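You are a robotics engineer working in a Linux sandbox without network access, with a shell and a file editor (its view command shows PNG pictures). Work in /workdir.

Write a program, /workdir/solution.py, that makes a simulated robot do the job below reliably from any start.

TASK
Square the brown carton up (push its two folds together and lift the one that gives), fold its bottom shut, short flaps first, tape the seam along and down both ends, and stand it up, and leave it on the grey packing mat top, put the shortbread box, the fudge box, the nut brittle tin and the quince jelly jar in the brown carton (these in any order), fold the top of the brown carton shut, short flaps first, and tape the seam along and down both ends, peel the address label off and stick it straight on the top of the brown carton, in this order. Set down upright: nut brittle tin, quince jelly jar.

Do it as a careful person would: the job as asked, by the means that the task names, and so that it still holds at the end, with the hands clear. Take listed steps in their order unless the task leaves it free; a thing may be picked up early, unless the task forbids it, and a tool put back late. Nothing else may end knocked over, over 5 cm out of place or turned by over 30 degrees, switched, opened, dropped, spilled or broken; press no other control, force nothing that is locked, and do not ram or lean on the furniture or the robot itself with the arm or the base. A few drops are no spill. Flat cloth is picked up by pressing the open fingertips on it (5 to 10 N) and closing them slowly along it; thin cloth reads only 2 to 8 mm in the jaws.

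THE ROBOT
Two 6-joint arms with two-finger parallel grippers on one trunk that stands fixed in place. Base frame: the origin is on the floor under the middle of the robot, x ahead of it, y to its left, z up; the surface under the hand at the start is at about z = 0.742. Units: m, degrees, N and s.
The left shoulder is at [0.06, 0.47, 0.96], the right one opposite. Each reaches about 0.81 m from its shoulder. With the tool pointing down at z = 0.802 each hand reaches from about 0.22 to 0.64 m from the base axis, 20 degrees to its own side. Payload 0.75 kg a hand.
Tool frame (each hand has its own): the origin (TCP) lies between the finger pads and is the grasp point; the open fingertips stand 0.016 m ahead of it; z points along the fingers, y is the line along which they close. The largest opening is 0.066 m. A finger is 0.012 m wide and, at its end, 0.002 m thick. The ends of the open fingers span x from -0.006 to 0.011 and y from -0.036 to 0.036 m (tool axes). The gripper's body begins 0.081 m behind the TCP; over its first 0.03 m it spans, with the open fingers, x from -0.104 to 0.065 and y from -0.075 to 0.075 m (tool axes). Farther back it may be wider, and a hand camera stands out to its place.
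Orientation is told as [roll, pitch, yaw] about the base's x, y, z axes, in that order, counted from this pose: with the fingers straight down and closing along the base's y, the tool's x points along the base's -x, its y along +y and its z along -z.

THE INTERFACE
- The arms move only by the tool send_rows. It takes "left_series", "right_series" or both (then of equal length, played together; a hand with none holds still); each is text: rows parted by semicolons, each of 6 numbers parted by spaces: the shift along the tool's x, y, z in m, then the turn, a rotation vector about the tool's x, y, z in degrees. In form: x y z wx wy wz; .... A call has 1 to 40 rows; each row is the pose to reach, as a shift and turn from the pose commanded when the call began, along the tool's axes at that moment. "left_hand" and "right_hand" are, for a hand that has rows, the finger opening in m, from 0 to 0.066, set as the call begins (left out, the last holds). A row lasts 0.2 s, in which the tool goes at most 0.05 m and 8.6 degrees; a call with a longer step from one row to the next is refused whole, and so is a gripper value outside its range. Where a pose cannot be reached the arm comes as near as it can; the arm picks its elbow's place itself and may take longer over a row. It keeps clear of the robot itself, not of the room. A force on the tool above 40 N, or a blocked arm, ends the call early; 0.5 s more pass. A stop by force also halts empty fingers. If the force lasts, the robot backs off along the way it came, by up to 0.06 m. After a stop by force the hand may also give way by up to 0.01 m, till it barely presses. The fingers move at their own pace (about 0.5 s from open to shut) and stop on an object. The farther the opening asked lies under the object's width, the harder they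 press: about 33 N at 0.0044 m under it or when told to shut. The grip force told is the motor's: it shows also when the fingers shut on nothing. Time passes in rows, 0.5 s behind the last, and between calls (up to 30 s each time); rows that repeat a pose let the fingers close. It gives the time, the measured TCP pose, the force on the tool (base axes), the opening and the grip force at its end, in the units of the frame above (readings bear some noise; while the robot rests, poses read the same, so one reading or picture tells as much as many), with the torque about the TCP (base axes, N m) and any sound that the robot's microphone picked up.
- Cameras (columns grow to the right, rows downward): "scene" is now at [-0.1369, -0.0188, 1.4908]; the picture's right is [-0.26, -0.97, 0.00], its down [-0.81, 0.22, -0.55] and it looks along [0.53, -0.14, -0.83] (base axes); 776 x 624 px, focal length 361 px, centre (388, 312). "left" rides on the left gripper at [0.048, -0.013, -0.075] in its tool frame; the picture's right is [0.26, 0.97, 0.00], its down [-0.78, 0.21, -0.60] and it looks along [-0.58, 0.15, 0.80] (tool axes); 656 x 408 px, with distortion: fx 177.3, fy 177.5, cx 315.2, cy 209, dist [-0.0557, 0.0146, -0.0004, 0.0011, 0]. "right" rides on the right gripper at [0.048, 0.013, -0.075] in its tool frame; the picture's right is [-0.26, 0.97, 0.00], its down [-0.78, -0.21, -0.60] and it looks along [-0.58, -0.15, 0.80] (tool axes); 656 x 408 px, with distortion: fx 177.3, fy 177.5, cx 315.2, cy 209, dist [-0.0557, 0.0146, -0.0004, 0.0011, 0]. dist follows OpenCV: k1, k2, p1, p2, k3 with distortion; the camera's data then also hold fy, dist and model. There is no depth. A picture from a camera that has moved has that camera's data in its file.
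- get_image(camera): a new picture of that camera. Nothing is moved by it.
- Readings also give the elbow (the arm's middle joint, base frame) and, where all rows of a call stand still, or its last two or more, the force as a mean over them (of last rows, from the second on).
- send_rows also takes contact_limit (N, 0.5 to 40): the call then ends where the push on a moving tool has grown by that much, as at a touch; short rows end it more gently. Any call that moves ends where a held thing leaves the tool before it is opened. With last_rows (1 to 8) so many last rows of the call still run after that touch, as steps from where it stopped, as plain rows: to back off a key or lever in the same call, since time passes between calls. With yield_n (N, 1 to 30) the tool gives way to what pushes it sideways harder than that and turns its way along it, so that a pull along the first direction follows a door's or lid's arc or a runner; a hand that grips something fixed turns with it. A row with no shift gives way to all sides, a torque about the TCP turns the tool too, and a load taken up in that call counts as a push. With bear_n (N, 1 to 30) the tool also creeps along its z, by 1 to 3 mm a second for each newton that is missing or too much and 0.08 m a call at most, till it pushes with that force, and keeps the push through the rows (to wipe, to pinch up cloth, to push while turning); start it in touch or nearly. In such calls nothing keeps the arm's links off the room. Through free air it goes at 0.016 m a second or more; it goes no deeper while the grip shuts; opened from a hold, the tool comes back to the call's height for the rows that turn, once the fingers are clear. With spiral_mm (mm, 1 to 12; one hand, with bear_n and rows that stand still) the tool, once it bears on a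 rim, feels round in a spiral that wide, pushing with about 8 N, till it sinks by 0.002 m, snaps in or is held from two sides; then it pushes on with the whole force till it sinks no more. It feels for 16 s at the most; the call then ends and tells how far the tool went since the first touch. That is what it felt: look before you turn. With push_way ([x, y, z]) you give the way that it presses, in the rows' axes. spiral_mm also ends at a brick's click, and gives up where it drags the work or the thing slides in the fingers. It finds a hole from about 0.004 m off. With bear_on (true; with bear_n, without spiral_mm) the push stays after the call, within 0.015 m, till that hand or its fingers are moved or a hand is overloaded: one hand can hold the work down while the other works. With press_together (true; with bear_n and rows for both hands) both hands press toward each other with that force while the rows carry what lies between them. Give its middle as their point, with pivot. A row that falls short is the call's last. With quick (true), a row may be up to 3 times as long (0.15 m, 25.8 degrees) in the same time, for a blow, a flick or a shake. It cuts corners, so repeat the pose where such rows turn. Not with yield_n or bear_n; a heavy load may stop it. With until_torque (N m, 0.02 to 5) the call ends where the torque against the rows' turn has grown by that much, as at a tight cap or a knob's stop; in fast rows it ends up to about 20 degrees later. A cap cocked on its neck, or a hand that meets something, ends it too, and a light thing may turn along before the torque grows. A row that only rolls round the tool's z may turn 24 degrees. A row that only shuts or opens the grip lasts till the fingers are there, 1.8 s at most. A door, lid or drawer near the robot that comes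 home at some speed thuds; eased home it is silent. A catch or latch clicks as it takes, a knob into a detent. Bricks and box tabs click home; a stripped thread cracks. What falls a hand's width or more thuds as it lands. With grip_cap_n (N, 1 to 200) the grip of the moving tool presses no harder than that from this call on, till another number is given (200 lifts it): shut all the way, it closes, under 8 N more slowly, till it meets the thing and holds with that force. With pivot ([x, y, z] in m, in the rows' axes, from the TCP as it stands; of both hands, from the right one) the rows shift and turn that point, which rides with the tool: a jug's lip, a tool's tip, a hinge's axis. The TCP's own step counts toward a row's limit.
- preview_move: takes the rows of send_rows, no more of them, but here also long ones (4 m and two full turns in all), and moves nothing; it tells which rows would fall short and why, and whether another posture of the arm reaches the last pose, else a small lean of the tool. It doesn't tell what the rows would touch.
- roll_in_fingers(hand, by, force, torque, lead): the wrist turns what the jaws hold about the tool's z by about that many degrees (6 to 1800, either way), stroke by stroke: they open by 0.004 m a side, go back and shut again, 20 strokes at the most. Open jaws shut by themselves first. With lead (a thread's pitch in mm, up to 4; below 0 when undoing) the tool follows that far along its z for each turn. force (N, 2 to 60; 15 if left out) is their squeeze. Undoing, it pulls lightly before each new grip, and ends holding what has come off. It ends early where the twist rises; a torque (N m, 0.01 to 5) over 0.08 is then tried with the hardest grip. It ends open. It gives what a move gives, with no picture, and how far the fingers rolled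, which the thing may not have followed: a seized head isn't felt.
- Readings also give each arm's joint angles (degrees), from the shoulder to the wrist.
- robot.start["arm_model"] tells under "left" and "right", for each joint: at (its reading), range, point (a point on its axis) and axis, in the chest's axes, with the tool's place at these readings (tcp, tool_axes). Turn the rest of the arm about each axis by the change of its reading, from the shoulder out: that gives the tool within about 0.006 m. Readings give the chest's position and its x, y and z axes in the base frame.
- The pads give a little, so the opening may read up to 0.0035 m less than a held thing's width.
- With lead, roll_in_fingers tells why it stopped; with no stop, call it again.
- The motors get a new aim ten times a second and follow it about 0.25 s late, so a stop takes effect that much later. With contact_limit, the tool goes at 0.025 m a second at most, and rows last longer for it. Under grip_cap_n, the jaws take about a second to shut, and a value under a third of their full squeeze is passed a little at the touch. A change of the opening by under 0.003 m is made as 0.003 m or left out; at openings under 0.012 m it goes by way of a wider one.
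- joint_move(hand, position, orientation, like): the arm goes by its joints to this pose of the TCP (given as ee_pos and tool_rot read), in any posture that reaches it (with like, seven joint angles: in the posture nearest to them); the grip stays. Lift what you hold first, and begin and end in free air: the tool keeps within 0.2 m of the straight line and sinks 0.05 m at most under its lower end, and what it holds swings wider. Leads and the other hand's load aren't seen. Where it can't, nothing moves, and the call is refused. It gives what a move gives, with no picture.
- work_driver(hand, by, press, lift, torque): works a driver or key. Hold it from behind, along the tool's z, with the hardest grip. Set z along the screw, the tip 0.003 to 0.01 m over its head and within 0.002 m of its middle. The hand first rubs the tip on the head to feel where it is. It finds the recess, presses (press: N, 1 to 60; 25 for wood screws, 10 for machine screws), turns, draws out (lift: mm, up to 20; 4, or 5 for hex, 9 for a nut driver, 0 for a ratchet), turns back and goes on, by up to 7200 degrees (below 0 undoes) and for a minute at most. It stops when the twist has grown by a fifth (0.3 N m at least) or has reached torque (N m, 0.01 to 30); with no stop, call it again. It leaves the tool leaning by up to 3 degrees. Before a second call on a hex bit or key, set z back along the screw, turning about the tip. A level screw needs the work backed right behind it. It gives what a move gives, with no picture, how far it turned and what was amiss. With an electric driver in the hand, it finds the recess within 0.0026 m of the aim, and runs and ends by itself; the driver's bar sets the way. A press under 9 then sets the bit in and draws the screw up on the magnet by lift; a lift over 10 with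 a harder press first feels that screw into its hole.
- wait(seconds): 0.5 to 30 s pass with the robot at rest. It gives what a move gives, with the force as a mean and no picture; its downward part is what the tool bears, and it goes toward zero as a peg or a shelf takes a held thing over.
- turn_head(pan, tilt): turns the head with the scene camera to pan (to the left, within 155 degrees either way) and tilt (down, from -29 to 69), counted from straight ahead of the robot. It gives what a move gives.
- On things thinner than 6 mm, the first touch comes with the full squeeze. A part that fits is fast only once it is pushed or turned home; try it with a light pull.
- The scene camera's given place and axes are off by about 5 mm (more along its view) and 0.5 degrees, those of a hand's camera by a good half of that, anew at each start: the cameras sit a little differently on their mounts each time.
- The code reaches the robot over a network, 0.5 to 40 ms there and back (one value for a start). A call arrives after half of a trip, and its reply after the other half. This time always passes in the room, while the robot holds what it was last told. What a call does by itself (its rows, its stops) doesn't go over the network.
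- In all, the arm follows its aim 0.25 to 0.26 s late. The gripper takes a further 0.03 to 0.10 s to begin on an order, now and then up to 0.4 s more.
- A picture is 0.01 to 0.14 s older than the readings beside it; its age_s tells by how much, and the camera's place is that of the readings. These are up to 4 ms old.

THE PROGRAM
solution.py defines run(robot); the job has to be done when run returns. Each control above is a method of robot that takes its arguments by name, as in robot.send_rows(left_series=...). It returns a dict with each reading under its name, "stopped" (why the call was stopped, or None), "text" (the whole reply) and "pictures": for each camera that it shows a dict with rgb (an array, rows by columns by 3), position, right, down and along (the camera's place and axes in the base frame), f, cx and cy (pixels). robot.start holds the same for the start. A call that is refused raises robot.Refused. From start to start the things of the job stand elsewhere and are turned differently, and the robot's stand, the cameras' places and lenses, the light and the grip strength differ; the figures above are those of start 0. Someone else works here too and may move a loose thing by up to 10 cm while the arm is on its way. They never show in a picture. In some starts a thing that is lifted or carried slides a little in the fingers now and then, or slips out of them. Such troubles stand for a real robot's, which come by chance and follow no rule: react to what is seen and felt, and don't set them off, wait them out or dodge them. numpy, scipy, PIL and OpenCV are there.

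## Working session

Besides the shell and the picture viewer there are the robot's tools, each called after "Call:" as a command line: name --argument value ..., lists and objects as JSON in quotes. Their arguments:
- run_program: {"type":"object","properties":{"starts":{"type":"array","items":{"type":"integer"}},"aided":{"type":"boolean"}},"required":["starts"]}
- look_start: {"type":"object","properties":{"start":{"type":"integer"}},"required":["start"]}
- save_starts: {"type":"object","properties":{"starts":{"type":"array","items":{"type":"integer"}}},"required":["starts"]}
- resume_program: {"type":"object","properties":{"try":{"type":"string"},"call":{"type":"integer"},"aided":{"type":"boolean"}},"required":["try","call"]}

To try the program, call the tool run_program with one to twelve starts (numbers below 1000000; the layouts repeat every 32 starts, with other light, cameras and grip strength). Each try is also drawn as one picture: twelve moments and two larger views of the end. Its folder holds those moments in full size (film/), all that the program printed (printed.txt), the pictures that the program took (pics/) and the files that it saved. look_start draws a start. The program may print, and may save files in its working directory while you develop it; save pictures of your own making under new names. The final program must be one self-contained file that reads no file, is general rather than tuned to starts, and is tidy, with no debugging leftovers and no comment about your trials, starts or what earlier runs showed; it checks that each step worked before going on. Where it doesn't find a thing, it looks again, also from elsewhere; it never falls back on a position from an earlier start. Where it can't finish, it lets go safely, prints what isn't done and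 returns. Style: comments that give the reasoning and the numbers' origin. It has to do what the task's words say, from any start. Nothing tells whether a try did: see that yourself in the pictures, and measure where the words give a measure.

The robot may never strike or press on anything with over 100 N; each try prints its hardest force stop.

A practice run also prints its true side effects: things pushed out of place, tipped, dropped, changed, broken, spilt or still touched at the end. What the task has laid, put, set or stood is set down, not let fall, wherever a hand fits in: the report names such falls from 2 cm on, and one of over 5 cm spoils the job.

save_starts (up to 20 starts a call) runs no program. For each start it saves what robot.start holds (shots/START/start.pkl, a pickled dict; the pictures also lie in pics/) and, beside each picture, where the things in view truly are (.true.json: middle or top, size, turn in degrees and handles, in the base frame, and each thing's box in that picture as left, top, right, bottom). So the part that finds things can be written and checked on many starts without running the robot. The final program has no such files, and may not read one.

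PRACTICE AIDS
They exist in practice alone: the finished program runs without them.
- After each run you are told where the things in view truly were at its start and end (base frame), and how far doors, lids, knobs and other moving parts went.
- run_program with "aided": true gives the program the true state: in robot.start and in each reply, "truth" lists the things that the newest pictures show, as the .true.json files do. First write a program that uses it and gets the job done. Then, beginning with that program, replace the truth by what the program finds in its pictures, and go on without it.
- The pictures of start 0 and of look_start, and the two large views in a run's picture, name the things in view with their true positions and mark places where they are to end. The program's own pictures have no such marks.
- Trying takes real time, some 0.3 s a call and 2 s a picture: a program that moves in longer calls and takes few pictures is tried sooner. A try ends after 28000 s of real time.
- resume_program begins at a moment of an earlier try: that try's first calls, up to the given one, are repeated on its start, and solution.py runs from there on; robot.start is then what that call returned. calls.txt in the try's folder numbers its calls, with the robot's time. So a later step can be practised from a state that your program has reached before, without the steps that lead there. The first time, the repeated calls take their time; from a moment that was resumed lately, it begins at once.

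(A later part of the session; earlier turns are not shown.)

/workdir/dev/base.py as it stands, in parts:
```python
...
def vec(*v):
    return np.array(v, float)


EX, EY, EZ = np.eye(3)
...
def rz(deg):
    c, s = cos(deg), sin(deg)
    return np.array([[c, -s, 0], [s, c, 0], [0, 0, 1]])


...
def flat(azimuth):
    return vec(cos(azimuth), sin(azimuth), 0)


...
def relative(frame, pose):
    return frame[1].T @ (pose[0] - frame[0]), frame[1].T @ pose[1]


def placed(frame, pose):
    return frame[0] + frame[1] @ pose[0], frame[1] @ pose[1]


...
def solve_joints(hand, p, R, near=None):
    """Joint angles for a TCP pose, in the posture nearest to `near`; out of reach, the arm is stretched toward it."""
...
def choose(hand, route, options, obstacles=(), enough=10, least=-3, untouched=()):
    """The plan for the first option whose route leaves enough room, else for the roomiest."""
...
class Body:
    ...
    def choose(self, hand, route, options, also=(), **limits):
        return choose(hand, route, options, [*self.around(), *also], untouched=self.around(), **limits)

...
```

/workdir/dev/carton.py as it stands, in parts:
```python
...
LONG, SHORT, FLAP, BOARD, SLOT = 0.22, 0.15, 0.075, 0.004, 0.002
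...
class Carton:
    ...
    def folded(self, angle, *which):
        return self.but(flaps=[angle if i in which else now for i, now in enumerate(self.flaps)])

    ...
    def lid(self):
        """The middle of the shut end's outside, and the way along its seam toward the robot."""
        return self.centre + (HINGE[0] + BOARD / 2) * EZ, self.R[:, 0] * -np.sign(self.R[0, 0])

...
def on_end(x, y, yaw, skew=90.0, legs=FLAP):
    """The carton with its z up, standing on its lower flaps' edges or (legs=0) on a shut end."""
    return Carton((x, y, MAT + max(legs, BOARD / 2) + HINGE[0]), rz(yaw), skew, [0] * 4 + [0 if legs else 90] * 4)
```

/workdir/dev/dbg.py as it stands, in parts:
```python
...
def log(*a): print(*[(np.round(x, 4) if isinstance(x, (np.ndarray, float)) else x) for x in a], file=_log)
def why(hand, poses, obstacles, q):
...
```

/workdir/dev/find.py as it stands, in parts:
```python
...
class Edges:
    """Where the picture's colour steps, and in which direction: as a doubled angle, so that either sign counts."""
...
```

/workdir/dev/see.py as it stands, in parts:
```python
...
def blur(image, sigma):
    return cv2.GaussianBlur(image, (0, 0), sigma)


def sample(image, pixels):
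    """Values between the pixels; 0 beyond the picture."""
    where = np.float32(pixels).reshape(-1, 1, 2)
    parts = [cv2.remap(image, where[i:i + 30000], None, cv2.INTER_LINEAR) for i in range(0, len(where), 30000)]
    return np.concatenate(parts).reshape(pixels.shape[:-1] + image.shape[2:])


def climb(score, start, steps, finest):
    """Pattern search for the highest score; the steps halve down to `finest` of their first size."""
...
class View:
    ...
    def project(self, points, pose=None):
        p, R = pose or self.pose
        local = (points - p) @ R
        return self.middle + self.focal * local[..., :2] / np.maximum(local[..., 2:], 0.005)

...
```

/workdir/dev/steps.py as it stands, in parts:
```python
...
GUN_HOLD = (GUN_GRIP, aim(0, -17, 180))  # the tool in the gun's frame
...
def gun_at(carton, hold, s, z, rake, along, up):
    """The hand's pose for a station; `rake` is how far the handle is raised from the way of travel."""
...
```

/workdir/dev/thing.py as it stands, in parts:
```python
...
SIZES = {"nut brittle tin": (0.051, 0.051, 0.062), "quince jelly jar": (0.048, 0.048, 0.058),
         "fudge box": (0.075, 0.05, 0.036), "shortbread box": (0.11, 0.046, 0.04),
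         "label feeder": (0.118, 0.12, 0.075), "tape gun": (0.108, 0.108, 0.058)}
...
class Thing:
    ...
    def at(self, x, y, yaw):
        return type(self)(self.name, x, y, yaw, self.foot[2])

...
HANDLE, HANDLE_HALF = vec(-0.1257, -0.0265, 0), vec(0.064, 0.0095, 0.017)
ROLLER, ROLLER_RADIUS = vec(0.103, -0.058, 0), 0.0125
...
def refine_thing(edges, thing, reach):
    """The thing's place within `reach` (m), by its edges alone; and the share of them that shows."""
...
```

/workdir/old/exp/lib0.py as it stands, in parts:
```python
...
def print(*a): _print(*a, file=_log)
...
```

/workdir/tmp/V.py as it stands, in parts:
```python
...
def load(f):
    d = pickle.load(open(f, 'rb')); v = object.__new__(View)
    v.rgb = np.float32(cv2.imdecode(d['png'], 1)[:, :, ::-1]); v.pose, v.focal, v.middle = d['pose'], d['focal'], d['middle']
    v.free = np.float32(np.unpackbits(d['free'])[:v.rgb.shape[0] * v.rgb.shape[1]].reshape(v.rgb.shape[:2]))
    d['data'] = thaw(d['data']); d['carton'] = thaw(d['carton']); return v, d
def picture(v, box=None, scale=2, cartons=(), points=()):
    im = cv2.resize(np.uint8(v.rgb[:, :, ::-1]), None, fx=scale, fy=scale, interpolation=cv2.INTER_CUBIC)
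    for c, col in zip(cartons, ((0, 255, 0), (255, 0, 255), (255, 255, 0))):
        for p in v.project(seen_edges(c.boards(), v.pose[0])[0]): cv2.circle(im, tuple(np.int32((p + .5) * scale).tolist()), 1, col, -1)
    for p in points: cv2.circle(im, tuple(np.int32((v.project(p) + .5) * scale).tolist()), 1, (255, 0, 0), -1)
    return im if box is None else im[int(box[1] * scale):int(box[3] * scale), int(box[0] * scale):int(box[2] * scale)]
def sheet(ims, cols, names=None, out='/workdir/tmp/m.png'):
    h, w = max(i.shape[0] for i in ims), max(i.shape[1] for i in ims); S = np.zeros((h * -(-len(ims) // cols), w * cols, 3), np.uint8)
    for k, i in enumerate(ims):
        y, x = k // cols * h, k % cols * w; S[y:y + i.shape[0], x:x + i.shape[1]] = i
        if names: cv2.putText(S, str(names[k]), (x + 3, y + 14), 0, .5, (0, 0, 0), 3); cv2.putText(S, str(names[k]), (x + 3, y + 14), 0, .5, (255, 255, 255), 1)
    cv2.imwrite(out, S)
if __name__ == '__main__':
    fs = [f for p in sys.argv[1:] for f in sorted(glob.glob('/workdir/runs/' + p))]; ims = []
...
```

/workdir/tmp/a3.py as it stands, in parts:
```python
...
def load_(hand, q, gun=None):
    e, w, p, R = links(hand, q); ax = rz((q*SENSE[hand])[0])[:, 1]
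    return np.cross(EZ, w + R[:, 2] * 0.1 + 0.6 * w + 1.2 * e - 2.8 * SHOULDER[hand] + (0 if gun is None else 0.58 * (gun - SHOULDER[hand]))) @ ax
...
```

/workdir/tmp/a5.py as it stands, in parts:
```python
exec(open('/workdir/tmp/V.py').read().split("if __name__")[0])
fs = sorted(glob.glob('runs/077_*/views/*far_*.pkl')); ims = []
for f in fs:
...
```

```bash
cd /workdir
cat > tmp/a4.py <<'EOF'
exec(open('/workdir/tmp/a3.py').read().split("for x in (0.45,)")[0])
def near(c, r0, r1, depth):
    wall = LONG / 2 + BOARD + ROLLER_RADIUS
    def f(): return [gun_at(c, GUN_HOLD, *s) for s in [(0.108, 0.013, 40, 0, 0), (wall + .008, .017, r0, 0, 0), (wall, -.006, r0, 0, 0), (wall, -depth, r1, 0, 0), (wall + .01, -depth, r1 + 4, 0, 0)]]
    try: p = b.choose('right', f, [()], [c], least=-60)
    except NoWay: return 'none'
    return '%3.0f %-22s' % (p.room, why('right', p.route, [c], p.posture)[3:22] if p.room < 5 else '')
for legs in (FLAP, 0):
  for x, y, yaw in ((0.45, -0.11, -36), (0.45, -0.14, -36), (0.47, -0.17, -36), (0.47, -0.14, -44), (0.49, -0.17, -44), (0.47, -0.2, -30), (0.49, -0.23, -36)):
    c = on_end(x, y, yaw, 90, legs).folded(90, 0, 1, 2, 3)
    pose = gun_at(c, GUN_HOLD, -0.1385, -0.05, 118, 0, 0)
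    try: q = solve_joints('right', *pose[:2]); L = load_('right', q, placed(pose[:2], relative(GUN_HOLD, (np.zeros(3), np.eye(3))))[0])
    except Exception: L = 9
    print(legs, x, y, yaw, 'load %.2f' % L, *[near(c, *o) for o in ((8, 8, .05), (8, 16, .045), (12, 22, .045), (20, 28, .045))], sep='|')
EOF
python3 tmp/a4.py
```

```text
0.075|0.45|-0.11|-36|load 1.46| 17                       | 22                       | 24                       | 22                       
0.075|0.45|-0.14|-36|load 1.44| 17                       | 22                       | 24                       | 22                       
0.075|0.47|-0.17|-36|load 1.49| 19                       | 22                       | 23                       | 22                       
0.075|0.47|-0.14|-44|load 1.40| 22                       | 22                       | 23                       | 23                       
0.075|0.49|-0.17|-44|load 1.45| 22                       | 22                       | 24                       | 22                       
0.075|0.47|-0.2|-30|load 1.55| 17                       | 21                       | 22                       | 20                       
0.075|0.49|-0.23|-36|load 1.53| 21                       | 21                       | 22                       | 21                       
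0|0.45|-0.11|-36|load 1.50|-46 obst0 pt[-0.02  0.0   |-20 obst0 pt[-0.02  0.0   |-13 obst0 pt[ 0.02  0.0   |  2 obst0 pt[ 0.02  0.0   
0|0.45|-0.14|-36|load 1.48|-46 obst0 pt[-0.02  0.0   |-20 obst0 pt[-0.02  0.0   |-13 obst0 pt[ 0.02  0.0   |  2 obst0 pt[ 0.02  0.0   
0|0.47|-0.17|-36|load 1.52|-43 wrist obst0 at 5/7    |-20 obst0 pt[-0.02  0.0   | -8 wrist obst0 at 5/7    |  4 wrist obst0 at 4/6    
0|0.47|-0.14|-44|load 1.44|-43 wrist obst0 at 5/7    |-20 wrist obst0 at 5/7    | -8 wrist obst0 at 5/7    |  4 wrist obst0 at 4/6    
0|0.49|-0.17|-44|load 1.48|-43 wrist obst0 at 5/7    |-20 wrist obst0 at 5/7    | -8 wrist obst0 at 5/7    |  5 wrist obst0 at 4/6    
0|0.47|-0.2|-30|load 1.57|-43 wrist obst0 at 5/7    |-20 obst0 pt[-0.02  0.0   | -8 wrist obst0 at 5/7    |  3 obst0 pt[ 0.02  0.0   
0|0.49|-0.23|-36|load 1.56|-43 wrist obst0 at 5/7    |-20 wrist obst0 at 5/7    | -8 wrist obst0 at 5/7    |  5 wrist obst0 at 4/6    
```

```bash
cd /workdir && cat > tmp/t1.py <<'EOF'
exec(open('/workdir/tmp/V.py').read().split("if __name__")[0])
def feat(v, pts, left):
    L = np.log(blur(v.rgb, 0.7) + 8)
    mid = np.mean([sample(L, v.project(pts + o * left)) for o in (-0.014, -0.008, 0.008, 0.014)], axis=0)
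    side = np.mean([sample(L, v.project(pts + o * left)) for o in (-0.05, -0.04, 0.04, 0.05)], axis=0)
    d = mid - side
    return ' '.join('%3.0f/%-3.0f' % (100 * (x[0] - x[2]), 100 * x[1]) for x in d)
ims = []; names = []
for f in sorted(glob.glob('runs/077_*/views/*taped_scene*') + glob.glob('runs/077_*/views/*far_*')):
    v, d = load(f); c = d['carton']; top, seam = c.lid(); left = np.cross(seam, EZ); e = LONG / 2 + BOARD
    tag = f.split('start')[1].replace('/views/', ':')[:8] + ('B' if c.centre[2] > 0.83 else 'T')
    if 'far' in f: print(tag, 'far ', feat(v, top - e * seam - np.outer((0.012, 0.025, 0.04, 0.075), EZ), left))
    else: print(tag, 'lid', feat(v, top + np.outer(np.linspace(-0.095, 0.095, 6), seam), left), '| near', feat(v, top + e * seam - np.outer((0.012, 0.025, 0.04), EZ), left))
    p = v.project(top - (e * seam + 0.03 * EZ if 'far' in f else -0.04 * seam)); h = 100 if 'far' in f else 62
    p = np.clip(p, h, np.array(v.rgb.shape[1::-1]) - h); ims.append(cv2.resize(picture(v, (p[0] - h, p[1] - h, p[0] + h, p[1] + h), 2), (180, 180))); names.append(tag)
sheet(ims, 8, names)
EOF
python3 tmp/t1.py
```

```text
0:0335_tB lid  22/-5   18/-4   12/-2    2/3    -5/6   -11/11  | near  74/-16  72/-15  57/-13
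0:0338_fB far   82/36   67/-16  66/-19   0/-4 
1:0326_tB lid  22/-1   20/-2   15/1    10/4     4/6     2/9   | near   3/-2   -1/1     0/-0 
1:0329_fB far  100/33   82/-22  81/-27   1/-8 
1:0712_tT lid  21/-1   19/-1   15/1    10/3     5/5     1/8   | near   3/1     0/1     7/1  
1:0715_fT far  101/32  103/28  102/6    12/5  
10:0302_B lid  17/-0   21/-3   23/-2   23/-1   20/-1   14/4   | near   6/-1   -1/3    -1/2  
10:0305_B far   68/-15  67/-16  73/-25   1/-1 
10:0697_T lid  32/-5   29/-4   24/-2   18/-0   12/3     6/6   | near   1/2    -1/2     3/2  
10:0700_T far   92/11   90/8    91/5    11/19 
24:0338_B lid  50/-10  50/-13  46/-10  38/-7   32/-6   28/-4  | near   3/-2   -0/-1   -1/-0 
24:0341_B far   88/-19  88/-19  90/-21   0/-1 
24:0685_T lid  53/-12  49/-10  48/-10  43/-10  34/-7   29/-4  | near  -1/4    -1/1     3/4  
24:0688_T far   83/53   94/51   99/12   15/-13
24:0815_T lid  55/-14  50/-12  47/-9   42/-10  35/-7   30/-5  | near   2/4    -1/2     1/4  
24:0818_T far   83/65   95/42  100/10   17/-31
24:0938_T lid  54/-12  49/-11  48/-11  42/-10  35/-7   31/-6  | near   2/2     1/1     3/5  
24:0941_T far   81/51   91/61   96/13   15/-11
29:0377_B lid  32/-6   33/-8   32/-7   31/-6   26/-4   20/-1  | near   3/2    -1/3    -1/2  
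29:0380_B far   69/-14  70/-20  74/-20   1/-2 
29:0743_T lid  26/-5   -1/2    -2/2    15/-3   21/-4   15/-1  | near   3/-0    1/0     3/3  
29:0746_T far  103/30  109/32  114/7    21/-1 
5:0312_tB lid  -5/-8   -2/-20  -3/-23  14/-82  -1/-29   9/-8  | near   1/3    -1/2    -0/2  
5:0315_fB far    1/1     1/-1    0/-0   -1/-0 
5:0435_tB lid  -1/-12   2/-26   1/-27  11/-32  11/-57   4/11  | near   1/-0    0/0    -0/-1 
5:0438_fB far   13/65   99/48   30/43   18/-2 
5:0545_tB lid  39/-12  -1/-1   -1/0    -1/-1   -0/-3    0/-0  | near   1/-1    0/0     0/-0 
5:0548_fB far   97/54   98/41  102/16   16/-23
5:0939_tT lid  45/-8   43/-8   41/-8   37/-7   31/-5   25/-3  | near   2/2    -0/2     5/3  
5:0942_fT far   96/41  101/45   91/10    7/-15
```

View /workdir/tmp/m.png

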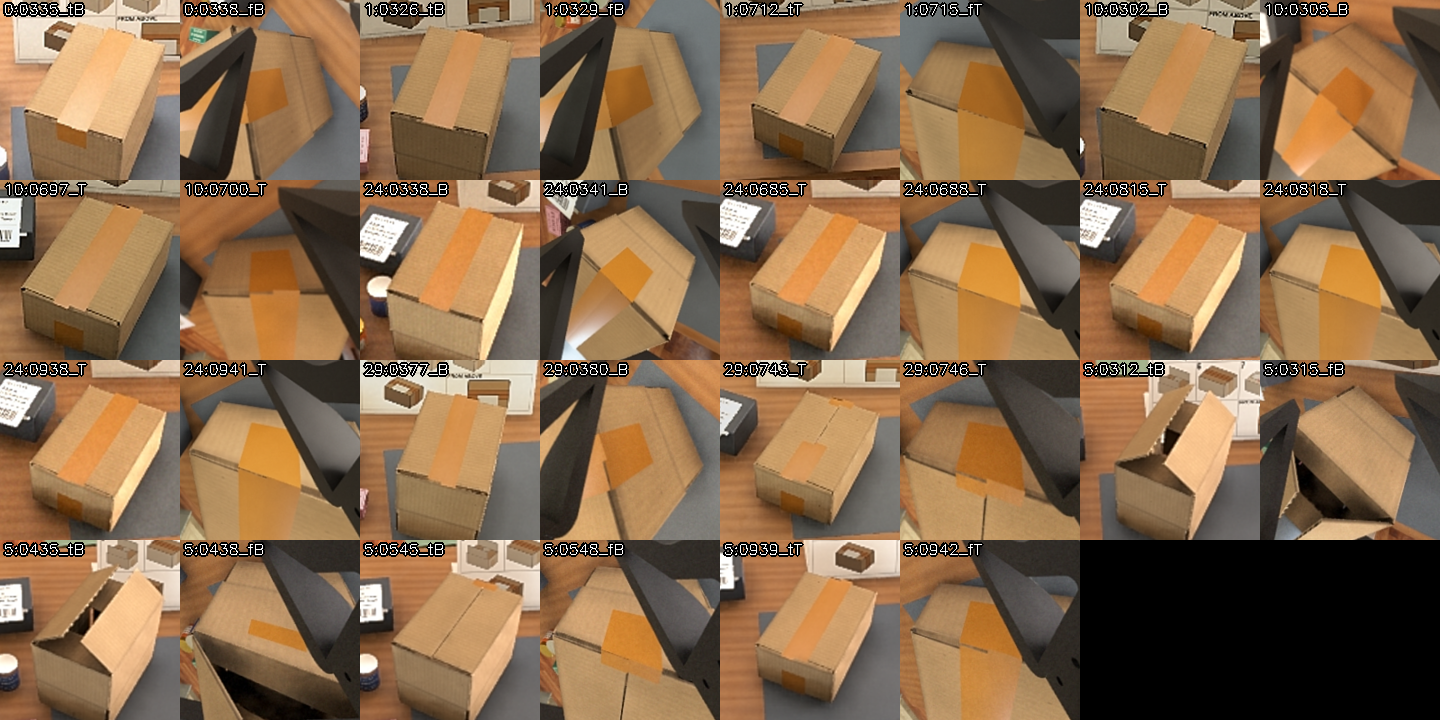

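```bash
cd /workdir && sed -n '/MARK 11/,/STUCK 954/p' runs/077_start24/log.txt | cut -c1-170; grep -B7 'STUCK 231' runs/077_start24/log.txt | cut -c1-170; cat > tmp/t2.py <<'EOF'
exec(open('/workdir/tmp/V.py').read().split("if __name__")[0])
ims = []; names = []
for f in sorted(glob.glob('runs/077_*/views/*peeled_left*'))[:3] + sorted(glob.glob('runs/077_*/views/*peeled_scene*'))[:1] + sorted(glob.glob('runs/077_*/views/*labelled*')):
    v, d = load(f); names.append(f.split('start')[1].replace('/views/', ':'))
    ims.append(cv2.resize(picture(v, None, 1) if 'left' in f else picture(v, (230, 170, 550, 370), 2), (400, 250)))
v, d = load(sorted(glob.glob('runs/077_start24/views/*thing*'))[0]); ims.append(cv2.resize(picture(v, (350, 160, 510, 280), 4), (400, 250))); names.append('card')
sheet(ims, 4, names)
EOF
python3 tmp/t2.py
```

```text
=== MARK 11 stick the label on call 943 t 1372 real 3496
PLACE room 1 nr 5 c[459 -190 794] yaw145 zt0 sk92 f[91 90 94 90 93 90 90 90]
l steer_the_carton room 10 [40, -10] [42 24 85 39 48 -67] 
r steer_the_carton room 8 [50, -10] [6 26 88 54 71 -106] 
#946 SEE c[459 -116 794] yaw146 zt0 sk92 f[91 90 94 90 93 90 90 90] shown 0.34 err[0 -1 0 -0 0] f[1 0 3 0]
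#948 steered c[462 -190 794] yaw147 zt0 sk91 f[90 90 90 90 90 90 90 90] | l e[4 2 0] F[-8 12 4] w51 r e[0 -1 1] F[8 -3 -6] w50
#953 SEE c[460 -191 794] yaw147 zt0 sk92 f[91 90 94 90 93 90 90 90] shown 0.33 err[0 -1 0 -0 0] f[1 0 3 0]
--- sub 11  call 954 t 1393 real 3541
l peeling room 7 [45, 20, 12, 1] [59 41 96 70 -58 45] 
l lay_the_label room -3 [22] [72 68 26 102 -60 -7] <- q2 at 6/10
STUCK 954 stick the label on the left hand has no way to lay the label
#221 shut c[450 -115 868] yaw-22 zt0 sk90 f[80 106 91 108 1 0 1 0] | l e[-23 -15 -2] F[-0 1 13] w0 r e[3 -1 10] F[-2 -3 17] w0
#226 SEE c[451 -115 867] yaw-21 zt0 sk92 f[48 102 53 98 0 0 0 0] shown 0.36 err[1 -1 -1 0 1] f[2 2 -39 -2]
--- sub 5  call 227 t 340 real 757
PLACE room 11 nr 0 c[451 -115 867] yaw-21 zt0 sk92 f[48 102 53 98 0 0 0 0]
l hold_both_flaps room 11 [35, 42, 0] [60 33 59 -3 47 5] 
#230 holding c[450 -110 868] yaw-21 zt1 sk90 f[91 100 91 100 -1 0 1 0] | l e[-4 -1 3] F[2 -4 18] w66
#231 SEE c[451 -112 867] yaw-21 zt0 sk90 f[-4 90 0 90 0 0 0 0] shown 0.21 err[2 -3 -1 -0 0] f[-95 -10 -91 -9]
STUCK 231 shut and tape the bottom a long flap is not held down
```

View /workdir/tmp/m.png

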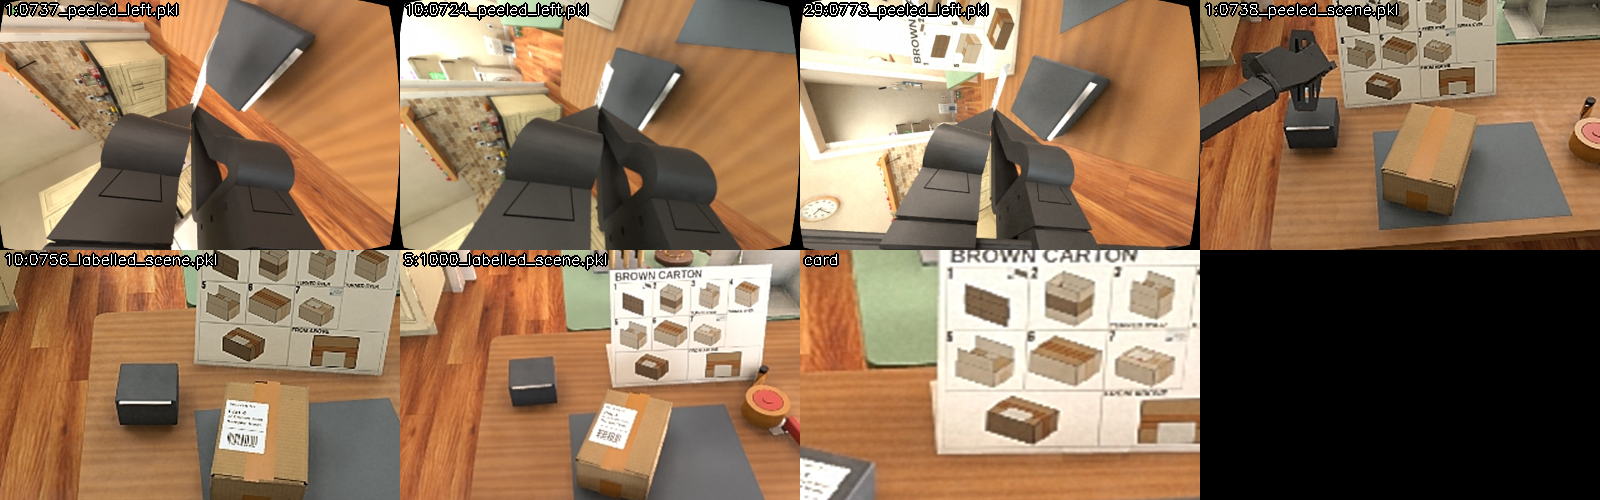

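```bash
cd /workdir && cat > tmp/r1.py <<'EOF'
exec(open('/workdir/tmp/V.py').read().split("if __name__")[0])
rng = np.random.default_rng(0); out = {}
for f in sorted(glob.glob('runs/077_*/views/*recheck*')):
    v, d = load(f); t, s = d['data']; e = Edges(v)
    false = [refine_thing(e, t.at(*(t.foot + r * flat(a))[:2], t.yaw), 0.009)[1] for r, a in zip(rng.uniform(0.02, 0.06, 6), rng.uniform(0, 360, 6))]
    o = out.setdefault(t.name, [[], [], []]); o[0].append(s); o[1].append(max(false))
    if 'jar' in t.name:
        row = []
        for dz in (0, -0.002):
          for dia in (0.044, 0.046, 0.048, 0.05):
            k = t.at(*t.foot[:2], 0); k.size = vec(dia, dia, 0.058 + dz); SIZES['quince jelly jar'] = tuple(k.size); row.append(refine_thing(e, k, 0.006)[1])
        SIZES['quince jelly jar'] = (0.048, 0.048, 0.058); o[2].append(row)
for k, o in out.items(): print(k, 'true', np.sort(o[0]).round(2), '\n   false', np.sort(o[1])[-8:].round(2))
print(np.round(out['quince jelly jar'][2], 2))
EOF
python3 tmp/r1.py
```

```text
tape gun true [0.17 0.17 0.19 0.19 0.19 0.19 0.19 0.19 0.19 0.19 0.19 0.19 0.2  0.21 0.21 0.21 0.21 0.21 0.21 0.22 0.22 0.24 0.25 0.26 0.27 0.27 0.27 0.27 0.28 0.28 0.29] 
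   false [0.11 0.12 0.13 0.13 0.14 0.14 0.16 0.17]
fudge box true [0.2  0.3  0.31 0.33 0.33 0.33 0.34 0.35 0.36 0.36 0.36 0.37 0.38 0.38] 
   false [0.14 0.15 0.15 0.15 0.16 0.17 0.18 0.19]
shortbread box true [0.15 0.18 0.34 0.35 0.35 0.36 0.36 0.37 0.37 0.38 0.38 0.38] 
   false [0.19 0.2  0.21 0.23 0.23 0.23 0.24 0.25]
nut brittle tin true [0.3  0.3  0.35 0.4  0.4  0.41 0.42 0.42 0.42 0.44 0.45] 
   false [0.08 0.08 0.08 0.08 0.08 0.1  0.1  0.11]
quince jelly jar true [0.16 0.17 0.17 0.17 0.18 0.19 0.2  0.2  0.22 0.24] 
   false [0.07 0.08 0.08 0.09 0.1  0.11 0.11 0.14]
label feeder true [0.35 0.35 0.36 0.36] 
   false [0.15 0.15 0.16 0.35]
[[0.41 0.36 0.24 0.21 0.39 0.4  0.24 0.24]
 [0.4  0.29 0.17 0.15 0.39 0.34 0.21 0.15]
 [0.4  0.33 0.19 0.14 0.38 0.37 0.24 0.15]
 [0.4  0.33 0.22 0.15 0.38 0.37 0.26 0.16]
 [0.38 0.34 0.2  0.2  0.36 0.37 0.25 0.21]
 [0.38 0.31 0.16 0.14 0.37 0.35 0.22 0.14]
 [0.38 0.31 0.18 0.12 0.36 0.36 0.22 0.14]
 [0.38 0.23 0.17 0.16 0.38 0.32 0.21 0.16]
 [0.39 0.34 0.17 0.14 0.37 0.37 0.23 0.16]
 [0.38 0.24 0.2  0.13 0.39 0.3  0.21 0.16]]
```

```bash
cd /workdir && cat > tmp/r2.py <<'EOF'
exec(open('/workdir/tmp/V.py').read().split("if __name__")[0])
data = []
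for f in sorted(glob.glob('runs/077_*/views/*recheck_tap*'))[::2] + sorted(glob.glob('runs/078_*/views/*recheck_tap*'))[::2]:
    v, d = load(f); data.append((Edges(v), d['data'][0]))
def setp(x):
    global HUB_RADIUS, ROLL_RADIUS, ROLL_SIDE, HANDLE, HANDLE_HALF
    HUB_RADIUS, ROLL_RADIUS, ROLL_SIDE = x[:3]; HANDLE = vec(x[3], x[4], 0); HANDLE_HALF = vec(*x[5:8])
def total(x):
    setp(x); return np.mean([refine_thing(e, t, 0.003)[1] for e, t in data[::2]])
x0 = vec(0.0365, 0.054, 0.026, -0.1257, -0.0265, 0.064, 0.0095, 0.017)
print(total(x0))
v, x = climb(total, x0, (0.001, 0.001, 0.001, 0.002, 0.001, 0.002, 0.001, 0.002), 0.5); print(v, x); setp(x)
rng = np.random.default_rng(0)
print(np.sort([refine_thing(e, t, 0.009)[1] for e, t in data]).round(2))
print(np.sort([refine_thing(e, t.at(*(t.foot + r * flat(a))[:2], t.yaw), 0.009)[1] for e, t in data for r, a in zip(rng.uniform(0.02, 0.06, 4), rng.uniform(0, 360, 4))])[-12:].round(2))
print(np.round([np.r_[1000 * rz(-t.yaw) @ (n.foot - t.foot), n.yaw - t.yaw] for e, t in data[:8] for n in [refine_thing(e, t, 0.009)[0]]], 1))
EOF
time python3 tmp/r2.py; grep -n 'HUB_RADIUS\|ROLL_RADIUS\|ROLL_SIDE\|HANDLE' dev/*.py | cut -c1-110
```

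```text
0.2225818424324069
0.24364364139246225 [ 0.0375  0.054   0.0255 -0.1217 -0.027   0.064   0.0105  0.015 ]
[0.18 0.2  0.2  0.21 0.21 0.21 0.22 0.22 0.22 0.23 0.23 0.23 0.23 0.24 0.24 0.24 0.24 0.24 0.25 0.25 0.26 0.28 0.29 0.29 0.29 0.3  0.3 ]
[0.08 0.09 0.1  0.1  0.1  0.1  0.11 0.12 0.13 0.14 0.14 0.17]
[[ 0.   0.4  0.   0. ]
 [ 0.6  0.6  0.   0. ]
 [-0.3  0.5  0.   0. ]
 [-0.3  0.8  0.   0. ]
 [-0.1  4.1  0.   1.5]
 [-0.3  0.2  0.  -0.4]
 [-0.3  0.4  0.   0. ]
 [-0.3  0.2  0.   0. ]]
dev/thing.py:96:ROLL_RADIUS, HUB_RADIUS, ROLL_SIDE, AXLE = 0.054, 0.0365, 0.026, 0.029
dev/thing.py:97:HANDLE, HANDLE_HALF = vec(-0.1257, -0.0265, 0), vec(0.064, 0.0095, 0.017)
dev/thing.py:117:        return (self.points((-0.018, 0, 0.018), (-0.018, 0, 0.018), AXLE + ROLL_SIDE),
dev/thing.py:118:                self.points(np.linspace(-0.18, -0.075, 9), [HANDLE[1]], AXLE + 0.012))
dev/thing.py:122:        parts = [circle((p + ROLL_SIDE * EZ, R), radius) for radius in (HUB_RADIUS, ROLL_RADI
dev/thing.py:123:        parts.append(seen_edges(((p + R @ HANDLE)[None], R[None], HANDLE_HALF[None]), eye))
real	0m12.511s
user	0m12.416s
sys	0m0.251s
```

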